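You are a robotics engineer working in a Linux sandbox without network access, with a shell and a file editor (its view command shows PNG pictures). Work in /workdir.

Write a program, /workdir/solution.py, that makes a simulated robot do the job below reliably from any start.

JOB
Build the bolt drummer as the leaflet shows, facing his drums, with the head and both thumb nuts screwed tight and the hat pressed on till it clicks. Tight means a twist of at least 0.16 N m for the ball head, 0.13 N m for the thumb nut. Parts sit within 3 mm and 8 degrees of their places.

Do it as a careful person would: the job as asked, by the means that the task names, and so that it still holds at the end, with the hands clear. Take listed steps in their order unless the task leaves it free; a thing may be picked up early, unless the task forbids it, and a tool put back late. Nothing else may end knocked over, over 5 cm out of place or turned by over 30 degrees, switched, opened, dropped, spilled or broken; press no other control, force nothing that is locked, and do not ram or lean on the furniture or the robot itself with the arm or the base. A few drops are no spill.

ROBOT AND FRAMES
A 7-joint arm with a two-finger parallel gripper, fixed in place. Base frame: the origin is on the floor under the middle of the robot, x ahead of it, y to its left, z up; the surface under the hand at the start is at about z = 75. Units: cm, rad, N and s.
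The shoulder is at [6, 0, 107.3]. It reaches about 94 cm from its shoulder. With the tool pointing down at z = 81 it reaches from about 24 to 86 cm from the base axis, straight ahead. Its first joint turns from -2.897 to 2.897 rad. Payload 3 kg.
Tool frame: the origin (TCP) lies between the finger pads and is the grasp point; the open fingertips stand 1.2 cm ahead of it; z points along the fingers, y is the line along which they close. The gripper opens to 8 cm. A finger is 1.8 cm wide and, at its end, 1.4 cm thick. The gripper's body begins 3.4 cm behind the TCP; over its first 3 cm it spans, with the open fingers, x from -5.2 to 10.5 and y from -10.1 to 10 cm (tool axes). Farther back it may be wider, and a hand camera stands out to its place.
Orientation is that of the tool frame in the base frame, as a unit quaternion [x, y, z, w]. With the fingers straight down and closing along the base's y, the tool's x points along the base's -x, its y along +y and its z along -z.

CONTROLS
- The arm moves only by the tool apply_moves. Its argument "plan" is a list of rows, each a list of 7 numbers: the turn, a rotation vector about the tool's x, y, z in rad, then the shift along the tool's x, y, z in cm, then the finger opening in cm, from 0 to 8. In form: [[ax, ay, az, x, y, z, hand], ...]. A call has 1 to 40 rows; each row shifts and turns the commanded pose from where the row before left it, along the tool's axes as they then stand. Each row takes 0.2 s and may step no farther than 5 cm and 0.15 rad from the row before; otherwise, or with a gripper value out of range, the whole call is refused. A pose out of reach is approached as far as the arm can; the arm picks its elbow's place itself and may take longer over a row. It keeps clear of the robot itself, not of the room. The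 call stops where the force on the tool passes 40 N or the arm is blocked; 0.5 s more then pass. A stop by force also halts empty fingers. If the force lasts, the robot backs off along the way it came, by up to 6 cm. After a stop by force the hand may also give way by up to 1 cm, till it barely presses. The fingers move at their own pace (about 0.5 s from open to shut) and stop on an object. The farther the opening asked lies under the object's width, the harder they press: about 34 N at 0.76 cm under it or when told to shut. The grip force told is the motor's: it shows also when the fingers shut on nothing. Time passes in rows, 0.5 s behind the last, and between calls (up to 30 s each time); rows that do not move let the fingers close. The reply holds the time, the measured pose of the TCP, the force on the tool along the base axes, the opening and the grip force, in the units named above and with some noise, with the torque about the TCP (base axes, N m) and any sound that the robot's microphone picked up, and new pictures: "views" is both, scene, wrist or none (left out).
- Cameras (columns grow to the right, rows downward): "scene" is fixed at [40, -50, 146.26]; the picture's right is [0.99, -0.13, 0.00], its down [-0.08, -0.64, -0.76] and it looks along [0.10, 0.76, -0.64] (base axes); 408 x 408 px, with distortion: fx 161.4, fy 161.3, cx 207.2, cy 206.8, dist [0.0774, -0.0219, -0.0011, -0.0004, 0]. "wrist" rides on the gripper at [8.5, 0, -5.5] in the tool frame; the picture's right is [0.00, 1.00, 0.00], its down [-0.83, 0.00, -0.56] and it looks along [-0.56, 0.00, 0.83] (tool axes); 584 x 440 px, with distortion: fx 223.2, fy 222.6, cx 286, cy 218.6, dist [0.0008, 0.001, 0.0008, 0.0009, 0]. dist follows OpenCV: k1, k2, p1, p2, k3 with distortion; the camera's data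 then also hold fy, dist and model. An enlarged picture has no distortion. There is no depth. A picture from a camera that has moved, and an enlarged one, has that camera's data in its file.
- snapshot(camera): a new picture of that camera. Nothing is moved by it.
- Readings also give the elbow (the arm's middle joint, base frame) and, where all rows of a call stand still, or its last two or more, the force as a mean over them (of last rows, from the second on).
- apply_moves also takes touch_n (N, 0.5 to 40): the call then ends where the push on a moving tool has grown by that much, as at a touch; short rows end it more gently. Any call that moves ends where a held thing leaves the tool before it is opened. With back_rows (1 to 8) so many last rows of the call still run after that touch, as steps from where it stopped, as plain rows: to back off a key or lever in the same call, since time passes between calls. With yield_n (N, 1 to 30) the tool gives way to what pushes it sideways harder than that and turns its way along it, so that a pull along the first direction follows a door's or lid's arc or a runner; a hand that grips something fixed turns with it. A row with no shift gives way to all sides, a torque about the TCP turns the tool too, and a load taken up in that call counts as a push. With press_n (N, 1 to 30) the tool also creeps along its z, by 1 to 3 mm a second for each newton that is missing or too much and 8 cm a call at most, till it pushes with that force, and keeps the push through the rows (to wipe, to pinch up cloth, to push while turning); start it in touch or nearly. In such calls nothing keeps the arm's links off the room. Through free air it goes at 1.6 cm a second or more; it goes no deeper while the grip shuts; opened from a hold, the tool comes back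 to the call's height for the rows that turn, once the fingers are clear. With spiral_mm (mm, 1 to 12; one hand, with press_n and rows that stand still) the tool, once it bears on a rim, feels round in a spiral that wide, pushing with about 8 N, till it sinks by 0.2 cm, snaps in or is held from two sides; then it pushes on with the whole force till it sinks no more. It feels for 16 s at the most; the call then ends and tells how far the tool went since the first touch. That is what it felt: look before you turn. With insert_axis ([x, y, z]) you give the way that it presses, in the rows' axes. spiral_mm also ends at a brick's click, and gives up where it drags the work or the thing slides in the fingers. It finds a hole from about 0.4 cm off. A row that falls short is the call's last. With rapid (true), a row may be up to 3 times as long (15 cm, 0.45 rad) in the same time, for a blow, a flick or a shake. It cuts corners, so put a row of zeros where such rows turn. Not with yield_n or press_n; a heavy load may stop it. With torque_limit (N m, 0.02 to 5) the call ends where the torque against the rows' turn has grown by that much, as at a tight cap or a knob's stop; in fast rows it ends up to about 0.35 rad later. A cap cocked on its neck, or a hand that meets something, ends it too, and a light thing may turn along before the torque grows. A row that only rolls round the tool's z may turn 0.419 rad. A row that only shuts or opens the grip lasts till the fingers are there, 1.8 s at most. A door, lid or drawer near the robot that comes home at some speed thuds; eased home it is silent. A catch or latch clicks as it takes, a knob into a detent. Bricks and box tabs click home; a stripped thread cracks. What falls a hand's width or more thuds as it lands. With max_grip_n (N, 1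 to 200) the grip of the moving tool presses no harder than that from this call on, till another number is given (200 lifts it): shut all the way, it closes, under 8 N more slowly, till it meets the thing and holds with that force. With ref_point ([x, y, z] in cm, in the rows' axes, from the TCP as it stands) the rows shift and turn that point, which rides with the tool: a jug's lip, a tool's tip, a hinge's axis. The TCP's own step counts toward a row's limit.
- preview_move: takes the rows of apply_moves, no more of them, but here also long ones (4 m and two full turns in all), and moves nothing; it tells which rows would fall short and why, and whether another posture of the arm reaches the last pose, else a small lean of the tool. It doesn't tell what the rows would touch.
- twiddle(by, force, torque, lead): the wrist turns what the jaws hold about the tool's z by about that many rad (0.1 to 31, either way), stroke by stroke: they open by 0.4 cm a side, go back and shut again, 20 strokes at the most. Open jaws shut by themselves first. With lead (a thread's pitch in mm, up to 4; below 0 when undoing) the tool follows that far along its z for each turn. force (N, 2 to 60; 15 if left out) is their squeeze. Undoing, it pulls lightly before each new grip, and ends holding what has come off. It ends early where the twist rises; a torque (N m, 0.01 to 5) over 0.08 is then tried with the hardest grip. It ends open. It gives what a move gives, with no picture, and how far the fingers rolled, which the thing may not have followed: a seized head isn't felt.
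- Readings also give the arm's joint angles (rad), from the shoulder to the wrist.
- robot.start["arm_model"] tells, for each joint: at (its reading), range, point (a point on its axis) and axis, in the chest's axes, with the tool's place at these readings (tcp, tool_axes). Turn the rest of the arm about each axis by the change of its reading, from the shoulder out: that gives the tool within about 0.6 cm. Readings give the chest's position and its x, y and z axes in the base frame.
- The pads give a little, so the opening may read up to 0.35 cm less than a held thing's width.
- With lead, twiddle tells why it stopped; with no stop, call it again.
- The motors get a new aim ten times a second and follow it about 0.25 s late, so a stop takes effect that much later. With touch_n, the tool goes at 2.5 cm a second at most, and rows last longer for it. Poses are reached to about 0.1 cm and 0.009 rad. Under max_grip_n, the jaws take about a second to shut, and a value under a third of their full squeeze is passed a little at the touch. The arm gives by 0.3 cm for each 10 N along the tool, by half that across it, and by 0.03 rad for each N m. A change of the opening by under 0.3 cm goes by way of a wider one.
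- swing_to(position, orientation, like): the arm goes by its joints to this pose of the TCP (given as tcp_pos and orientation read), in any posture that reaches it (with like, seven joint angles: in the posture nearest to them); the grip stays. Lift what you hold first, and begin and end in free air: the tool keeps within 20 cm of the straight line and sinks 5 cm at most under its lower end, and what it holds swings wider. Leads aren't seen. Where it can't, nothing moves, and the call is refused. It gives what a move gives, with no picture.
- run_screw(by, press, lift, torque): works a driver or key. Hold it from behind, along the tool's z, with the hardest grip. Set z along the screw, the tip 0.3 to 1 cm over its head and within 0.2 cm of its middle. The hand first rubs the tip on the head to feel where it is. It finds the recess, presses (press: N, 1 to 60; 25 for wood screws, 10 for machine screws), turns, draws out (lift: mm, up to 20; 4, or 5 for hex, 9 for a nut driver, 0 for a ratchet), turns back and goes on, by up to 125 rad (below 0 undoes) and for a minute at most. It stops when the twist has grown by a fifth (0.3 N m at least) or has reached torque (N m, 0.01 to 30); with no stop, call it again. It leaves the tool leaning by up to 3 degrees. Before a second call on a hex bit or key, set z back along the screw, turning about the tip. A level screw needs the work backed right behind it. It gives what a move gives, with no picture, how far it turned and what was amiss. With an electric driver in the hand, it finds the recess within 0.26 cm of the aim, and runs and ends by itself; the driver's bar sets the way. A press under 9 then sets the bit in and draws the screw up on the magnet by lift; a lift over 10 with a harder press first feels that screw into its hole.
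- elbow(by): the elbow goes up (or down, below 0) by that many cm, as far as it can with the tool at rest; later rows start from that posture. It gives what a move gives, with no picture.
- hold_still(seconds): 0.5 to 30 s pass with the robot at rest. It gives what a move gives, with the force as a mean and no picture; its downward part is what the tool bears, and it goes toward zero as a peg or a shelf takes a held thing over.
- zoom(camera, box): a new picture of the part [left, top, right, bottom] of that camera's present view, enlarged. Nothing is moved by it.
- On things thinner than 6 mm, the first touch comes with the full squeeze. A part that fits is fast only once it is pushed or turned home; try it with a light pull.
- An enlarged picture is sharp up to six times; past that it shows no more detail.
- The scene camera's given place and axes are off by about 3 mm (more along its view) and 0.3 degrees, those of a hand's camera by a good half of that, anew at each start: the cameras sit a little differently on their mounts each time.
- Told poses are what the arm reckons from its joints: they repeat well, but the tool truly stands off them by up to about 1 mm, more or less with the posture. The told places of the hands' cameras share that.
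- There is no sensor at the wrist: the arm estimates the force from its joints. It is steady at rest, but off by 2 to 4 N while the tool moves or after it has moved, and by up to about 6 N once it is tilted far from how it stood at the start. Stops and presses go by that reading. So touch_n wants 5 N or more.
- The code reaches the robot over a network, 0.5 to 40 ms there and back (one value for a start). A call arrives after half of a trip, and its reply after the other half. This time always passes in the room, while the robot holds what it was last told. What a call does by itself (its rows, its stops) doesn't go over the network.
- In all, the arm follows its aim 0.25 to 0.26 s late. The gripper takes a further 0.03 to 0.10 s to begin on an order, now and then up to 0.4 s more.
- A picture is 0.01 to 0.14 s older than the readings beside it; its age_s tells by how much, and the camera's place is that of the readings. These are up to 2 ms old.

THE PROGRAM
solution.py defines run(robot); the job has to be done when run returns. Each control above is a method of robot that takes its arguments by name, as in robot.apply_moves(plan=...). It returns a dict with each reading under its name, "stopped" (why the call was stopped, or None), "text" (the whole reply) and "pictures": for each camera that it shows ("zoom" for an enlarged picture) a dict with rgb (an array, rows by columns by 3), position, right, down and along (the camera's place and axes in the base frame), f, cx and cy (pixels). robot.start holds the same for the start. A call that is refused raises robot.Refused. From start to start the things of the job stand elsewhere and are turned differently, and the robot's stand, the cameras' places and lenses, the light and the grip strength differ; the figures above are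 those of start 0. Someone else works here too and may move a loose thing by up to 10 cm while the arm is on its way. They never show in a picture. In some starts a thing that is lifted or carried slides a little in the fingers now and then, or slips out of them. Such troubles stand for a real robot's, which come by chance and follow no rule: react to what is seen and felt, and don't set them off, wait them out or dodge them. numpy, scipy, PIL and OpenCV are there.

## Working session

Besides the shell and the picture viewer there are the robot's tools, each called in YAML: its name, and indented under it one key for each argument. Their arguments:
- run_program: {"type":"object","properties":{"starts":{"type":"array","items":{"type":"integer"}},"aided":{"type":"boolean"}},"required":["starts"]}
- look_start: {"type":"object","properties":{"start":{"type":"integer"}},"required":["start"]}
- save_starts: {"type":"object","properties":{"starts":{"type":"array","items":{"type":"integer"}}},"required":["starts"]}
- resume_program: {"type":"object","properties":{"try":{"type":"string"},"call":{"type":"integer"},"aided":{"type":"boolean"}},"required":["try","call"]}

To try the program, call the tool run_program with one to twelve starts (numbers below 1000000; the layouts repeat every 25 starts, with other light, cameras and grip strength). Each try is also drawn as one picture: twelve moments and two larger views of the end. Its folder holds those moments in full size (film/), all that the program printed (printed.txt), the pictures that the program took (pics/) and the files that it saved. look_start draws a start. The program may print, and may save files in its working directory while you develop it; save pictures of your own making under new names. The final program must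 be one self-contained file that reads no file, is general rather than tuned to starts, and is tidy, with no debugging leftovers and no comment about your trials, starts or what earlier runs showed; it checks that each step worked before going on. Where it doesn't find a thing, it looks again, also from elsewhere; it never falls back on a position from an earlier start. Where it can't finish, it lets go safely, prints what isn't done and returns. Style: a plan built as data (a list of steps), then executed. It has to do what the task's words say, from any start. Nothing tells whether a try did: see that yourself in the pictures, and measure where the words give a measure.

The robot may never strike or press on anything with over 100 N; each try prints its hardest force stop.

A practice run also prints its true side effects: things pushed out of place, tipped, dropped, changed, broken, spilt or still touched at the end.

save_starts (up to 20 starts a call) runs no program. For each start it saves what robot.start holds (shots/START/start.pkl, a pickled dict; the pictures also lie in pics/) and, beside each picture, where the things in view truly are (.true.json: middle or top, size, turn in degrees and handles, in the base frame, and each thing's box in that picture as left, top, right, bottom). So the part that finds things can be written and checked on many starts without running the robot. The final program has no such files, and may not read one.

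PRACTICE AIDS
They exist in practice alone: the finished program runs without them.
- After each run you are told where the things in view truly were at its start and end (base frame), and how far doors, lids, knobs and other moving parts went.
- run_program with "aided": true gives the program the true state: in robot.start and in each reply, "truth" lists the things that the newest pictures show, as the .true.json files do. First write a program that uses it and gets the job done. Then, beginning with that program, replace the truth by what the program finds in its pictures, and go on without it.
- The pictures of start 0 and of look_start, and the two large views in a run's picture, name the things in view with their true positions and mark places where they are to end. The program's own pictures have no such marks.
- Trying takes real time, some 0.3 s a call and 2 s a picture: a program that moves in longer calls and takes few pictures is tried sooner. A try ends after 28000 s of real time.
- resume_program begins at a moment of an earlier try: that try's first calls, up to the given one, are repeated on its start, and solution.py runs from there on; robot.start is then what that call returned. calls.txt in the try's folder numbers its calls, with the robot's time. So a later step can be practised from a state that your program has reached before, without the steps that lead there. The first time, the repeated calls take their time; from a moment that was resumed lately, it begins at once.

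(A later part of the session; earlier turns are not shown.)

run_program:
  starts: [0,1,2,3,4,5,6,7,8,9,10,11]
  aided: true

```text
start 0: the program ran to its end; ended at 31 s after 41 calls; force stops 0; side effects: none; picture: runs/010_start0/film.png
truly, at the start (base frame, cm): long nut middle [36.5, 65.3, 76.5], turned 12.0 degrees; wide washer middle [52.7, 35.7, 76.9], turned -45.0 degrees; leg nut middle [26.8, 73.3, 75.9], turned -142.0 degrees; coil spring middle [59.7, 32.7, 77.1], turned 103.0 degrees; arm nut middle [53.9, 19.3, 77.3], turned -45.0 degrees; small cymbal middle [15.2, 60.5, 76.9], turned -45.0 degrees; felt washer middle [24.7, 39.6, 76.8], turned -45.0 degrees; small cymbal middle [61.5, 26.9, 76.9], turned -45.0 degrees; tall sleeve middle [21.6, 56.2, 78.9], turned -45.0 degrees; large cymbal middle [10.6, 53.0, 76.9], turned -45.0 degrees; brass sleeve middle [33.5, 35.2, 76.8], turned -61.0 degrees; brass sleeve middle [15.6, 49.2, 76.8], turned -109.0 degrees; copper drum middle [35.9, 11.3, 75.8], turned -153.0 degrees; six-sided drum middle [7.8, 60.7, 76.3], turned -6.0 degrees; ball bearing middle [24.5, 23.0, 75.6], turned 133.0 degrees; ball head middle [40.9, 60.3, 76.5], turned -173.0 degrees
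truly, at the end (base frame, cm): long nut middle [36.5, 65.3, 76.5], turned 12.0 degrees; wide washer middle [52.7, 35.7, 76.9], turned -45.0 degrees; leg nut middle [26.8, 73.3, 75.9], turned -142.0 degrees; arm nut middle [53.9, 19.3, 77.3], turned -45.0 degrees; small cymbal middle [15.2, 60.5, 76.9], turned -45.0 degrees; felt washer middle [24.7, 39.6, 76.8], turned -45.0 degrees; tall sleeve middle [21.6, 56.2, 78.9], turned -45.0 degrees; large cymbal middle [10.6, 53.0, 76.9], turned -45.0 degrees; brass sleeve middle [33.5, 35.2, 76.8], turned -61.0 degrees; brass sleeve middle [15.6, 49.2, 76.8], turned -109.0 degrees; copper drum middle [35.9, 11.3, 75.8], turned -153.0 degrees; six-sided drum middle [7.8, 60.7, 76.3], turned -6.0 degrees; ball bearing middle [24.5, 23.0, 75.6], turned 133.0 degrees; steel hat middle [26.3, 32.1, 76.2], turned 31.0 degrees; blue project board middle [35.0, 39.2, 77.3], turned -45.0 degrees; steel plinth middle [38.5, 42.8, 81.1], turned -45.0 degrees

start 1: the program ran to its end; ended at 27 s after 37 calls; force stops 0; side effects: none; picture: runs/010_start1/film.png
truly, at the start (base frame, cm): long nut middle [41.9, 57.1, 76.5], turned 117.0 degrees; leg nut middle [48.4, 46.1, 76.2], turned -41.0 degrees; coil spring middle [68.3, 14.1, 77.1], turned 100.0 degrees; arm nut middle [65.8, 3.5, 77.6], turned 123.0 degrees; steel sleeve middle [61.2, 8.1, 77.9], turned -45.0 degrees; small cymbal middle [29.3, 46.3, 76.9], turned -45.0 degrees; felt washer middle [38.9, 25.5, 76.8], turned -45.0 degrees; tall sleeve middle [35.7, 42.1, 78.9], turned -45.0 degrees; large cymbal middle [24.7, 38.9, 76.9], turned -45.0 degrees; brass sleeve middle [31.1, 17.9, 76.2], turned 49.0 degrees; brass sleeve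 middle [54.0, -5.4, 76.2], turned -165.0 degrees; copper drum middle [40.9, 18.6, 76.4], turned 76.0 degrees; six-sided drum middle [28.4, 28.1, 76.4], turned 0.0 degrees; ball bearing middle [35.6, 11.4, 77.0], turned -111.0 degrees; ball head middle [55.8, 44.3, 76.5], turned 19.0 degrees; steel hat middle [43.6, 10.5, 76.2], turned 50.0 degrees
truly, at the end (base frame, cm): wide washer middle [66.8, 21.6, 76.9], turned -45.0 degrees; leg nut middle [48.4, 46.1, 76.2], turned -41.0 degrees; coil spring middle [68.3, 14.1, 77.1], turned 100.0 degrees; arm nut middle [65.8, 3.5, 77.6], turned 123.0 degrees; steel sleeve middle [61.2, 8.1, 77.9], turned -45.0 degrees; small cymbal middle [75.7, 12.7, 76.9], turned -45.0 degrees; tall sleeve middle [35.7, 42.1, 78.9], turned -45.0 degrees; large cymbal middle [24.7, 38.9, 76.9], turned -45.0 degrees; brass sleeve middle [54.0, -5.4, 76.2], turned -165.0 degrees; copper drum middle [40.9, 18.6, 76.4], turned 76.0 degrees; six-sided drum middle [28.4, 28.1, 76.4], turned 0.0 degrees; ball bearing middle [35.6, 11.4, 77.0], turned -111.0 degrees; ball head middle [55.8, 44.3, 76.5], turned 19.0 degrees; steel hat middle [43.6, 10.5, 76.2], turned 50.0 degrees; thumb nut middle [56.2, -1.1, 76.1], turned 54.0 degrees; kitchen scale middle [94.8, 7.1, 75.9], turned -45.0 degrees
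truly, parts that move: left alt key slides from 0 (shut) to 4 (open) mm: -0 at the start, -0 to -0 on the way, -0 at the end; space key slides from 0 (shut) to 4 (open) mm: -0 at the start, -0 to -0 on the way, -0 at the end

start 2: the program ran to its end; ended at 31 s after 41 calls; force stops 0; side effects: none; picture: runs/010_start2/film.png
truly, at the start (base frame, cm): long nut middle [40.4, 71.6, 77.1], turned -91.0 degrees; wide washer middle [66.8, 49.9, 76.9], turned -45.0 degrees; leg nut middle [32.1, 79.3, 76.5], turned 117.0 degrees; coil spring middle [74.3, 45.3, 77.1], turned 106.0 degrees; arm nut middle [66.8, 38.2, 77.6], turned 130.0 degrees; steel sleeve middle [61.2, 36.4, 77.9], turned -45.0 degrees; small cymbal middle [29.3, 74.6, 76.9], turned -45.0 degrees; felt washer middle [38.9, 53.7, 76.8], turned -45.0 degrees; small cymbal middle [75.7, 41.0, 76.9], turned -45.0 degrees; tall sleeve middle [35.7, 70.4, 78.9], turned -45.0 degrees; large cymbal middle [24.7, 67.2, 76.9], turned -45.0 degrees; brass sleeve middle [59.1, 26.9, 76.8], turned -129.0 degrees; copper drum middle [35.7, 41.4, 75.8], turned -101.0 degrees; six-sided drum middle [27.6, 58.5, 76.4], turned 4.0 degrees; ball bearing middle [53.1, 24.9, 77.0], turned -44.0 degrees; ball head middle [54.0, 72.0, 76.2], turned 124.0 degrees
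truly, at the end (base frame, cm): long nut middle [40.4, 71.6, 77.1], turned -91.0 degrees; wide washer middle [66.8, 49.9, 76.9], turned -45.0 degrees; leg nut middle [32.1, 79.3, 76.5], turned 117.0 degrees; coil spring middle [74.3, 45.3, 77.1], turned 106.0 degrees; arm nut middle [66.8, 38.2, 77.6], turned 130.0 degrees; small cymbal middle [29.3, 74.6, 76.9], turned -45.0 degrees; small cymbal middle [75.7, 41.0, 76.9], turned -45.0 degrees; tall sleeve middle [35.7, 70.4, 78.9], turned -45.0 degrees; large cymbal middle [24.7, 67.2, 76.9], turned -45.0 degrees; brass sleeve middle [32.2, 70.5, 76.8], turned -125.0 degrees; copper drum middle [35.7, 41.4, 75.8], turned -101.0 degrees; six-sided drum middle [27.6, 58.5, 76.4], turned 4.0 degrees; ball head middle [54.0, 72.0, 76.2], turned 124.0 degrees; steel plinth middle [52.7, 56.9, 81.1], turned -45.0 degrees; blue project board middle [49.1, 53.4, 77.3], turned -45.0 degrees; right control key middle [63.0, 77.9, 77.5], slid to -0.0 (shut 0.0, open 0.4)
truly, parts that move: right control key slides from 0 (shut) to 4 (open) mm: -0 at the start, -0 to -0 on the way, -0 at the end

start 3: the program ran to its end; ended at 32 s after 41 calls; force stops 0; side effects: none; picture: runs/010_start3/film.png
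truly, at the start (base frame, cm): long nut middle [78.5, 18.1, 77.1], turned 40.0 degrees; wide washer middle [82.5, -12.0, 76.9], turned -90.0 degrees; leg nut middle [87.7, 30.2, 76.1], turned 54.0 degrees; coil spring middle [85.6, -8.1, 77.1], turned 27.0 degrees; arm nut middle [56.6, -14.1, 76.4], turned -43.0 degrees; steel sleeve middle [69.0, -17.5, 77.9], turned -90.0 degrees; small cymbal middle [73.5, 32.0, 76.9], turned -90.0 degrees; felt washer middle [65.5, 10.5, 76.8], turned -90.0 degrees; small cymbal middle [82.5, -24.5, 76.9], turned -90.0 degrees; tall sleeve middle [75.0, 24.5, 78.9], turned -90.0 degrees; large cymbal middle [65.0, 30.0, 76.9], turned -90.0 degrees; brass sleeve middle [78.9, 27.4, 76.8], turned -133.0 degrees; brass sleeve middle [59.7, 4.1, 76.8], turned 61.0 degrees; copper drum middle [65.7, -2.6, 76.4], turned 105.0 degrees; six-sided drum middle [57.3, 9.0, 76.2], turned -129.0 degrees; ball bearing middle [58.7, -21.1, 77.6], turned 178.0 degrees
truly, at the end (base frame, cm): long nut middle [78.5, 18.1, 77.1], turned 40.0 degrees; wide washer middle [82.5, -12.0, 76.9], turned -90.0 degrees; leg nut middle [87.7, 30.2, 76.1], turned 54.0 degrees; coil spring middle [85.6, -8.1, 77.1], turned 27.0 degrees; arm nut middle [56.6, -14.1, 76.4], turned -43.0 degrees; steel sleeve middle [69.0, -17.5, 77.9], turned -90.0 degrees; small cymbal middle [73.5, 32.0, 76.9], turned -90.0 degrees; felt washer middle [65.5, 10.5, 76.8], turned -90.0 degrees; tall sleeve middle [75.0, 24.5, 78.9], turned -90.0 degrees; large cymbal middle [65.0, 30.0, 76.9], turned -90.0 degrees; brass sleeve middle [59.7, 4.1, 76.8], turned 61.0 degrees; copper drum middle [65.7, -2.6, 76.4], turned 105.0 degrees; six-sided drum middle [57.3,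 9.0, 76.2], turned -129.0 degrees; ball bearing middle [58.7, -21.1, 77.6], turned 178.0 degrees; ball head middle [91.6, 15.5, 76.5], turned 97.0 degrees; steel hat middle [73.5, -16.3, 76.2], turned 5.0 degrees

start 4: the program ran to its end; ended at 29 s after 41 calls; force stops 0; side effects: none; picture: runs/010_start4/film.png
truly, at the start (base frame, cm): long nut middle [27.1, 67.2, 77.1], turned -51.0 degrees; wide washer middle [59.7, 35.7, 76.9], turned -45.0 degrees; leg nut middle [44.7, 60.8, 75.9], turned -125.0 degrees; coil spring middle [66.9, 22.9, 77.1], turned 167.0 degrees; arm nut middle [60.7, 17.8, 77.6], turned -127.0 degrees; steel sleeve middle [54.1, 22.3, 77.9], turned -45.0 degrees; small cymbal middle [22.2, 60.5, 76.9], turned -45.0 degrees; felt washer middle [31.8, 39.6, 76.8], turned -45.0 degrees; small cymbal middle [68.6, 26.9, 76.9], turned -45.0 degrees; tall sleeve middle [28.6, 56.2, 78.9], turned -45.0 degrees; large cymbal middle [17.7, 53.0, 76.9], turned -45.0 degrees; brass sleeve middle [22.8, 41.2, 76.8], turned 12.0 degrees; brass sleeve middle [38.8, 19.3, 75.6], turned 135.0 degrees; copper drum middle [28.3, 42.9, 76.4], turned 93.0 degrees; six-sided drum middle [38.0, 23.9, 76.4], turned 144.0 degrees; ball bearing middle [46.6, 10.5, 75.6], turned -88.0 degrees
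truly, at the end (base frame, cm): long nut middle [27.1, 67.2, 77.1], turned -51.0 degrees; wide washer middle [59.7, 35.7, 76.9], turned -45.0 degrees; leg nut middle [44.7, 60.8, 75.9], turned -125.0 degrees; coil spring middle [66.9, 22.9, 77.1], turned 167.0 degrees; arm nut middle [60.7, 17.8, 77.6], turned -127.0 degrees; steel sleeve middle [54.1, 22.3, 77.9], turned -45.0 degrees; small cymbal middle [22.2, 60.5, 76.9], turned -45.0 degrees; felt washer middle [31.8, 39.6, 76.8], turned -45.0 degrees; small cymbal middle [68.6, 26.9, 76.9], turned -45.0 degrees; tall sleeve middle [28.6, 56.2, 78.9], turned -45.0 degrees; large cymbal middle [17.7, 53.0, 76.9], turned -45.0 degrees; brass sleeve middle [22.8, 41.2, 76.8], turned 12.0 degrees; brass sleeve middle [38.8, 19.3, 75.6], turned 135.0 degrees; copper drum middle [28.3, 42.9, 76.4], turned 93.0 degrees; six-sided drum middle [38.0, 23.9, 76.4], turned 144.0 degrees; ball bearing middle [46.6, 10.5, 75.6], turned -88.0 degrees

start 5: the program ran to its end; ended at 37 s after 45 calls; force stops 0; side effects: none; picture: runs/010_start5/film.png
truly, at the start (base frame, cm): long nut middle [19.6, 64.9, 75.8], turned -4.0 degrees; wide washer middle [47.0, 57.5, 76.9], turned 0.0 degrees; leg nut middle [10.2, 56.7, 76.5], turned -152.0 degrees; coil spring middle [58.0, 53.5, 77.1], turned 76.0 degrees; arm nut middle [55.9, 31.6, 77.4], turned 98.0 degrees; steel sleeve middle [52.5, 44.0, 77.9], turned 0.0 degrees; small cymbal middle [3.0, 48.5, 76.9], turned 0.0 degrees; felt washer middle [24.5, 40.5, 76.8], turned 0.0 degrees; small cymbal middle [59.5, 57.5, 76.9], turned 0.0 degrees; tall sleeve middle [10.5, 50.0, 78.9], turned 0.0 degrees; large cymbal middle [5.0, 40.0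, 76.9], turned 0.0 degrees; brass sleeve middle [12.8, 31.5, 75.6], turned 0.0 degrees; brass sleeve middle [19.8, 53.0, 76.8], turned -176.0 degrees; copper drum middle [18.5, 31.3, 75.8], turned 63.0 degrees; six-sided drum middle [16.2, 47.8, 76.4], turned -63.0 degrees; ball bearing middle [42.5, 33.7, 77.6], turned 167.0 degrees
truly, at the end (base frame, cm): long nut middle [19.6, 64.9, 75.8], turned -4.0 degrees; wide washer middle [47.0, 57.5, 76.9], turned 0.0 degrees; leg nut middle [10.2, 56.7, 76.5], turned -152.0 degrees; coil spring middle [58.0, 53.5, 77.1], turned 76.0 degrees; arm nut middle [55.9, 31.6, 77.4], turned 98.0 degrees; steel sleeve middle [52.5, 44.0, 77.9], turned 0.0 degrees; small cymbal middle [3.0, 48.5, 76.9], turned 0.0 degrees; felt washer middle [24.5, 40.5, 76.8], turned 0.0 degrees; small cymbal middle [59.5, 57.5, 76.9], turned 0.0 degrees; tall sleeve middle [10.5, 50.0, 78.9], turned 0.0 degrees; large cymbal middle [5.0, 40.0, 76.9], turned 0.0 degrees; brass sleeve middle [12.8, 31.5, 75.6], turned 0.0 degrees; brass sleeve middle [19.8, 53.0, 76.8], turned -176.0 degrees; copper drum middle [18.5, 31.3, 75.8], turned 63.0 degrees; six-sided drum middle [16.2, 47.8, 76.4], turned -63.0 degrees; ball bearing middle [42.5, 33.7, 77.6], turned 167.0 degrees

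start 6: the program ran to its end; ended at 25 s after 37 calls; force stops 0; side effects: none; picture: runs/010_start6/film.png
truly, at the start (base frame, cm): wide washer middle [66.8, 42.8, 76.9], turned -45.0 degrees; leg nut middle [35.8, 70.2, 76.5], turned 35.0 degrees; coil spring middle [73.4, 30.7, 77.1], turned -37.0 degrees; arm nut middle [37.4, 35.3, 76.4], turned -79.0 degrees; steel sleeve middle [61.2, 29.4, 77.9], turned -45.0 degrees; small cymbal middle [29.3, 67.5, 76.9], turned -45.0 degrees; felt washer middle [38.9, 46.7, 76.8], turned -45.0 degrees; small cymbal middle [75.6, 34.0, 76.9], turned -45.0 degrees; large cymbal middle [24.7, 60.1, 76.9], turned -45.0 degrees; brass sleeve middle [23.8, 44.8, 76.2], turned -103.0 degrees; brass sleeve middle [62.5, 38.4, 76.8], turned 77.0 degrees; copper drum middle [31.0, 48.7, 76.4], turned -164.0 degrees; six-sided drum middle [28.8, 53.5, 76.4], turned -42.0 degrees; ball bearing middle [57.3, 33.4, 77.6], turned -90.0 degrees; ball head middle [32.0, 74.8, 77.1], turned 14.0 degrees; steel hat middle [67.8, 35.6, 76.2], turned 71.0 degrees
truly, at the end (base frame, cm): wide washer middle [66.8, 42.8, 76.9], turned -45.0 degrees; leg nut middle [35.8, 70.2, 76.5], turned 35.0 degrees; coil spring middle [73.4, 30.7, 77.1], turned -37.0 degrees; arm nut middle [37.4, 35.3, 76.4], turned -79.0 degrees; steel sleeve middle [61.2, 29.4, 77.9], turned -45.0 degrees; small cymbal middle [29.3, 67.5, 76.9], turned -45.0 degrees; felt washer middle [38.9, 46.7, 76.8], turned -45.0 degrees; small cymbal middle [75.6, 34.0, 76.9], turned -45.0 degrees; tall sleeve middle [35.7, 63.3, 78.9], turned -45.0 degrees; large cymbal middle [24.7, 60.1, 76.9], turned -45.0 degrees; brass sleeve middle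 [23.8, 44.8, 76.2], turned -103.0 degrees; brass sleeve middle [62.5, 38.4, 76.8], turned 77.0 degrees; copper drum middle [31.0, 48.7, 76.4], turned -164.0 degrees; six-sided drum middle [28.8, 53.5, 76.4], turned -42.0 degrees; ball bearing middle [57.3, 33.4, 77.6], turned -90.0 degrees; ball head middle [32.0, 74.8, 77.1], turned 14.0 degrees

start 7: the program ran to its end; ended at 27 s after 37 calls; force stops 0; side effects: none; picture: runs/010_start7/film.png
truly, at the start (base frame, cm): long nut middle [41.4, 73.4, 77.1], turned -118.0 degrees; wide washer middle [66.8, 42.8, 76.9], turned -45.0 degrees; leg nut middle [35.0, 72.5, 77.9], turned -44.0 degrees; coil spring middle [68.4, 37.4, 77.1], turned -127.0 degrees; arm nut middle [46.8, 29.7, 77.1], turned -135.0 degrees; steel sleeve middle [61.2, 29.4, 77.9], turned -45.0 degrees; small cymbal middle [29.3, 67.5, 76.9], turned -45.0 degrees; felt washer middle [38.9, 46.7, 76.8], turned -45.0 degrees; small cymbal middle [75.6, 34.0, 76.9], turned -45.0 degrees; tall sleeve middle [35.7, 63.3, 78.9], turned -45.0 degrees; large cymbal middle [24.7, 60.1, 76.9], turned -45.0 degrees; brass sleeve middle [30.3, 45.1, 76.8], turned -96.0 degrees; brass sleeve middle [66.7, 33.3, 76.8], turned -74.0 degrees; copper drum middle [67.0, 27.3, 76.4], turned -28.0 degrees; six-sided drum middle [33.0, 60.2, 76.4], turned 151.0 degrees; ball bearing middle [48.5, 19.8, 77.0], turned -120.0 degrees
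truly, at the end (base frame, cm): long nut middle [41.4, 73.4, 77.1], turned -118.0 degrees; wide washer middle [66.8, 42.8, 76.9], turned -45.0 degrees; leg nut middle [35.0, 72.5, 77.9], turned -44.0 degrees; coil spring middle [68.4, 37.4, 77.1], turned -127.0 degrees; arm nut middle [46.8, 29.7, 77.1], turned -135.0 degrees; steel sleeve middle [61.2, 29.4, 77.9], turned -45.0 degrees; small cymbal middle [29.3, 67.5, 76.9], turned -45.0 degrees; felt washer middle [38.9, 46.7, 76.8], turned -45.0 degrees; small cymbal middle [75.6, 34.0, 76.9], turned -45.0 degrees; tall sleeve middle [35.7, 63.3, 78.9], turned -45.0 degrees; large cymbal middle [24.7, 60.1, 76.9], turned -45.0 degrees; brass sleeve middle [30.3, 45.1, 76.8], turned -96.0 degrees; brass sleeve middle [66.7, 33.3, 76.8], turned -74.0 degrees; copper drum middle [67.0, 27.3, 76.4], turned -28.0 degrees; six-sided drum middle [33.0, 60.2, 76.4], turned 151.0 degrees; ball bearing middle [48.5, 19.8, 77.0], turned -120.0 degrees

start 8: the program ran to its end; ended at 34 s after 41 calls; force stops 0; side effects: none; picture: runs/010_start8/film.png
truly, at the start (base frame, cm): long nut middle [27.6, 60.5, 77.1], turned 60.0 degrees; wide washer middle [59.7, 28.7, 76.9], turned -45.0 degrees; leg nut middle [39.3, 57.0, 76.0], turned 27.0 degrees; coil spring middle [63.3, 18.3, 77.1], turned 16.0 degrees; arm nut middle [61.0, 12.2, 77.3], turned -45.0 degrees; steel sleeve middle [54.1, 15.2, 77.9], turned -45.0 degrees; small cymbal middle [22.3, 53.4, 76.9], turned -45.0 degrees; felt washer middle [31.8, 32.5, 76.8], turned -45.0 degrees; small cymbal middle [68.6, 19.8, 76.9], turned -45.0 degrees; tall sleeve middle [28.6, 49.2, 78.9], turned -45.0 degrees; large cymbal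 middle [17.7, 46.0, 76.9], turned -45.0 degrees; brass sleeve middle [17.6, 33.4, 75.6], turned -46.0 degrees; brass sleeve middle [56.9, 23.3, 76.8], turned 135.0 degrees; copper drum middle [43.7, 5.2, 75.8], turned 176.0 degrees; six-sided drum middle [14.3, 36.0, 75.8], turned -16.0 degrees; ball bearing middle [31.9, 24.8, 77.6], turned -178.0 degrees
truly, at the end (base frame, cm): long nut middle [27.6, 60.5, 77.1], turned 60.0 degrees; wide washer middle [59.7, 28.7, 76.9], turned -45.0 degrees; leg nut middle [39.3, 57.0, 76.0], turned 27.0 degrees; coil spring middle [63.3, 18.3, 77.1], turned 16.0 degrees; arm nut middle [61.0, 12.2, 77.3], turned -45.0 degrees; steel sleeve middle [54.1, 15.2, 77.9], turned -45.0 degrees; small cymbal middle [22.3, 53.4, 76.9], turned -45.0 degrees; felt washer middle [31.8, 32.5, 76.8], turned -45.0 degrees; small cymbal middle [68.6, 19.8, 76.9], turned -45.0 degrees; tall sleeve middle [28.6, 49.2, 78.9], turned -45.0 degrees; large cymbal middle [17.7, 46.0, 76.9], turned -45.0 degrees; brass sleeve middle [17.6, 33.4, 75.6], turned -46.0 degrees; brass sleeve middle [56.9, 23.3, 76.8], turned 135.0 degrees; copper drum middle [43.7, 5.2, 75.8], turned 176.0 degrees; six-sided drum middle [14.3, 36.0, 75.8], turned -16.0 degrees; ball bearing middle [31.9, 24.8, 77.6], turned -178.0 degrees

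start 9: the program ran to its end; ended at 28 s after 37 calls; force stops 0; side effects: none; picture: runs/010_start9/film.png
truly, at the start (base frame, cm): long nut middle [81.4, 21.6, 77.1], turned -55.0 degrees; wide washer middle [77.5, -7.0, 76.9], turned -90.0 degrees; leg nut middle [80.9, 35.5, 76.3], turned 29.0 degrees; coil spring middle [74.5, -13.5, 77.1], turned 38.0 degrees; arm nut middle [52.1, -20.6, 77.0], turned 117.0 degrees; steel sleeve middle [64.0, -12.5, 77.9], turned -90.0 degrees; small cymbal middle [68.5, 37.0, 76.9], turned -90.0 degrees; felt washer middle [60.5, 15.5, 76.8], turned -90.0 degrees; small cymbal middle [77.5, -19.5, 76.9], turned -90.0 degrees; tall sleeve middle [70.0, 29.5, 78.9], turned -90.0 degrees; large cymbal middle [60.0, 35.0, 76.9], turned -90.0 degrees; brass sleeve middle [59.4, 10.5, 76.8], turned 36.0 degrees; brass sleeve middle [64.4, -19.5, 76.8], turned 13.0 degrees; copper drum middle [60.5, 3.7, 76.4], turned 118.0 degrees; six-sided drum middle [49.6, 6.2, 75.8], turned 179.0 degrees; ball bearing middle [48.7, -9.8, 77.0], turned -131.0 degrees
truly, at the end (base frame, cm): long nut middle [81.4, 21.6, 77.1], turned -55.0 degrees; leg nut middle [80.9, 35.5, 76.3], turned 29.0 degrees; coil spring middle [74.5, -13.5, 77.1], turned 38.0 degrees; arm nut middle [52.1, -20.6, 77.0], turned 117.0 degrees; steel sleeve middle [64.0, -12.5, 77.9], turned -90.0 degrees; small cymbal middle [68.5, 37.0, 76.9], turned -90.0 degrees; small cymbal middle [77.5, -19.5, 76.9], turned -90.0 degrees; tall sleeve middle [70.0, 29.5, 78.9], turned -90.0 degrees; large cymbal middle [60.0, 35.0, 76.9], turned -90.0 degrees; brass sleeve middle [59.4, 10.5, 76.8], turned 36.0 degrees; brass sleeve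 middle [64.4, -19.5, 76.8], turned 13.0 degrees; copper drum middle [60.5, 3.7, 76.4], turned 118.0 degrees; six-sided drum middle [49.6, 6.2, 75.8], turned 179.0 degrees; ball bearing middle [48.7, -9.8, 77.0], turned -131.0 degrees; ball head middle [74.8, 23.0, 77.1], turned -63.0 degrees; steel hat middle [54.0, -1.6, 76.2], turned -25.0 degrees

start 10: the program ran to its end; ended at 31 s after 37 calls; force stops 0; side effects: none; picture: runs/010_start10/film.png
truly, at the start (base frame, cm): long nut middle [34.2, 66.4, 76.5], turned -171.0 degrees; wide washer middle [59.8, 28.6, 76.9], turned -45.0 degrees; coil spring middle [64.1, 26.1, 77.1], turned -165.0 degrees; arm nut middle [55.8, 19.4, 77.6], turned 138.0 degrees; steel sleeve middle [54.1, 15.2, 77.9], turned -45.0 degrees; felt washer middle [31.8, 32.5, 76.8], turned -45.0 degrees; small cymbal middle [68.6, 19.8, 76.9], turned -45.0 degrees; tall sleeve middle [28.6, 49.1, 78.9], turned -45.0 degrees; large cymbal middle [17.7, 46.0, 76.9], turned -45.0 degrees; copper drum middle [50.4, 12.5, 76.4], turned -66.0 degrees; six-sided drum middle [24.6, 25.1, 75.8], turned 161.0 degrees; ball bearing middle [45.8, 3.9, 77.0], turned 70.0 degrees; ball head middle [43.7, 57.4, 76.5], turned -105.0 degrees; steel hat middle [40.4, 9.3, 75.6], turned 7.0 degrees; thumb nut middle [35.7, 24.1, 76.1], turned -134.0 degrees; steel plinth middle [45.6, 35.7, 81.1], turned -45.0 degrees
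truly, at the end (base frame, cm): long nut middle [34.2, 66.4, 76.5], turned -171.0 degrees; leg nut middle [26.5, 60.4, 76.5], turned 71.0 degrees; arm nut middle [55.8, 19.4, 77.6], turned 138.0 degrees; steel sleeve middle [54.1, 15.2, 77.9], turned -45.0 degrees; small cymbal middle [22.3, 53.4, 76.9], turned -45.0 degrees; felt washer middle [31.8, 32.5, 76.8], turned -45.0 degrees; small cymbal middle [68.6, 19.8, 76.9], turned -45.0 degrees; tall sleeve middle [28.6, 49.1, 78.9], turned -45.0 degrees; large cymbal middle [17.7, 46.0, 76.9], turned -45.0 degrees; brass sleeve middle [27.2, 42.6, 76.8], turned 130.0 degrees; copper drum middle [50.4, 12.5, 76.4], turned -66.0 degrees; six-sided drum middle [24.6, 25.1, 75.8], turned 161.0 degrees; ball bearing middle [45.8, 3.9, 77.0], turned 70.0 degrees; ball head middle [43.7, 57.4, 76.5], turned -105.0 degrees; steel hat middle [40.4, 9.3, 75.6], turned 7.0 degrees; left alt key middle [39.1, 69.9, 77.5], slid to -0.0 (shut 0.0, open 0.4)
truly, parts that move: left alt key slides from 0 (shut) to 4 (open) mm: -0 at the start, -0 to -0 on the way, -0 at the end

start 11: the program ran to its end; ended at 30 s after 37 calls; force stops 0; side effects: none; picture: runs/010_start11/film.png
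truly, at the start (base frame, cm): long nut middle [32.5, 67.6, 77.1], turned 122.0 degrees; wide washer middle [59.8, 42.8, 76.9], turned -45.0 degrees; leg nut middle [36.9, 75.5, 76.0], turned 30.0 degrees; coil spring middle [63.3, 38.3, 77.1], turned 133.0 degrees; arm nut middle [61.0, 26.3, 77.3], turned -45.0 degrees; steel sleeve middle [54.1, 29.3, 77.9], turned -45.0 degrees; small cymbal middle [22.3, 67.5, 76.9], turned -45.0 degrees; small cymbal middle [68.6, 33.9, 76.9], turned -45.0 degrees; tall sleeve middle [28.6, 63.3, 78.9], turned -45.0 degrees; large cymbal middle [17.7, 60.1, 76.9], turned -45.0 degrees; brass sleeve middle [52.8, 24.5, 76.8], turned 60.0 degrees; copper drum middle [39.4, 31.9, 76.4], turned 47.0 degrees; six-sided drum middle [21.5, 54.4, 76.4], turned -156.0 degrees; ball bearing middle [46.6, 22.5, 77.6], turned 109.0 degrees; ball head middle [44.2, 64.1, 77.1], turned -142.0 degrees; steel hat middle [57.1, 34.0, 76.2], turned 56.0 degrees
truly, at the end (base frame, cm): long nut middle [32.5, 67.6, 77.1], turned 122.0 degrees; wide washer middle [59.8, 42.8, 76.9], turned -45.0 degrees; leg nut middle [36.9, 75.5, 76.0], turned 30.0 degrees; coil spring middle [63.3, 38.3, 77.1], turned 133.0 degrees; arm nut middle [61.0, 26.3, 77.3], turned -45.0 degrees; steel sleeve middle [54.1, 29.3, 77.9], turned -45.0 degrees; small cymbal middle [22.3, 67.5, 76.9], turned -45.0 degrees; small cymbal middle [68.6, 33.9, 76.9], turned -45.0 degrees; tall sleeve middle [28.6, 63.3, 78.9], turned -45.0 degrees; large cymbal middle [17.7, 60.1, 76.9], turned -45.0 degrees; brass sleeve middle [52.8, 24.5, 76.8], turned 60.0 degrees; copper drum middle [39.4, 31.9, 76.4], turned 47.0 degrees; six-sided drum middle [21.5, 54.4, 76.4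], turned -156.0 degrees; ball bearing middle [46.6, 22.5, 77.6], turned 109.0 degrees; ball head middle [44.2, 64.1, 77.1], turned -142.0 degrees; steel hat middle [57.1, 34.0, 76.2], turned 56.0 degrees
```

```bash
cd /workdir; cp solution.py dev/survey_prog.py
```

```text
(no output)
```

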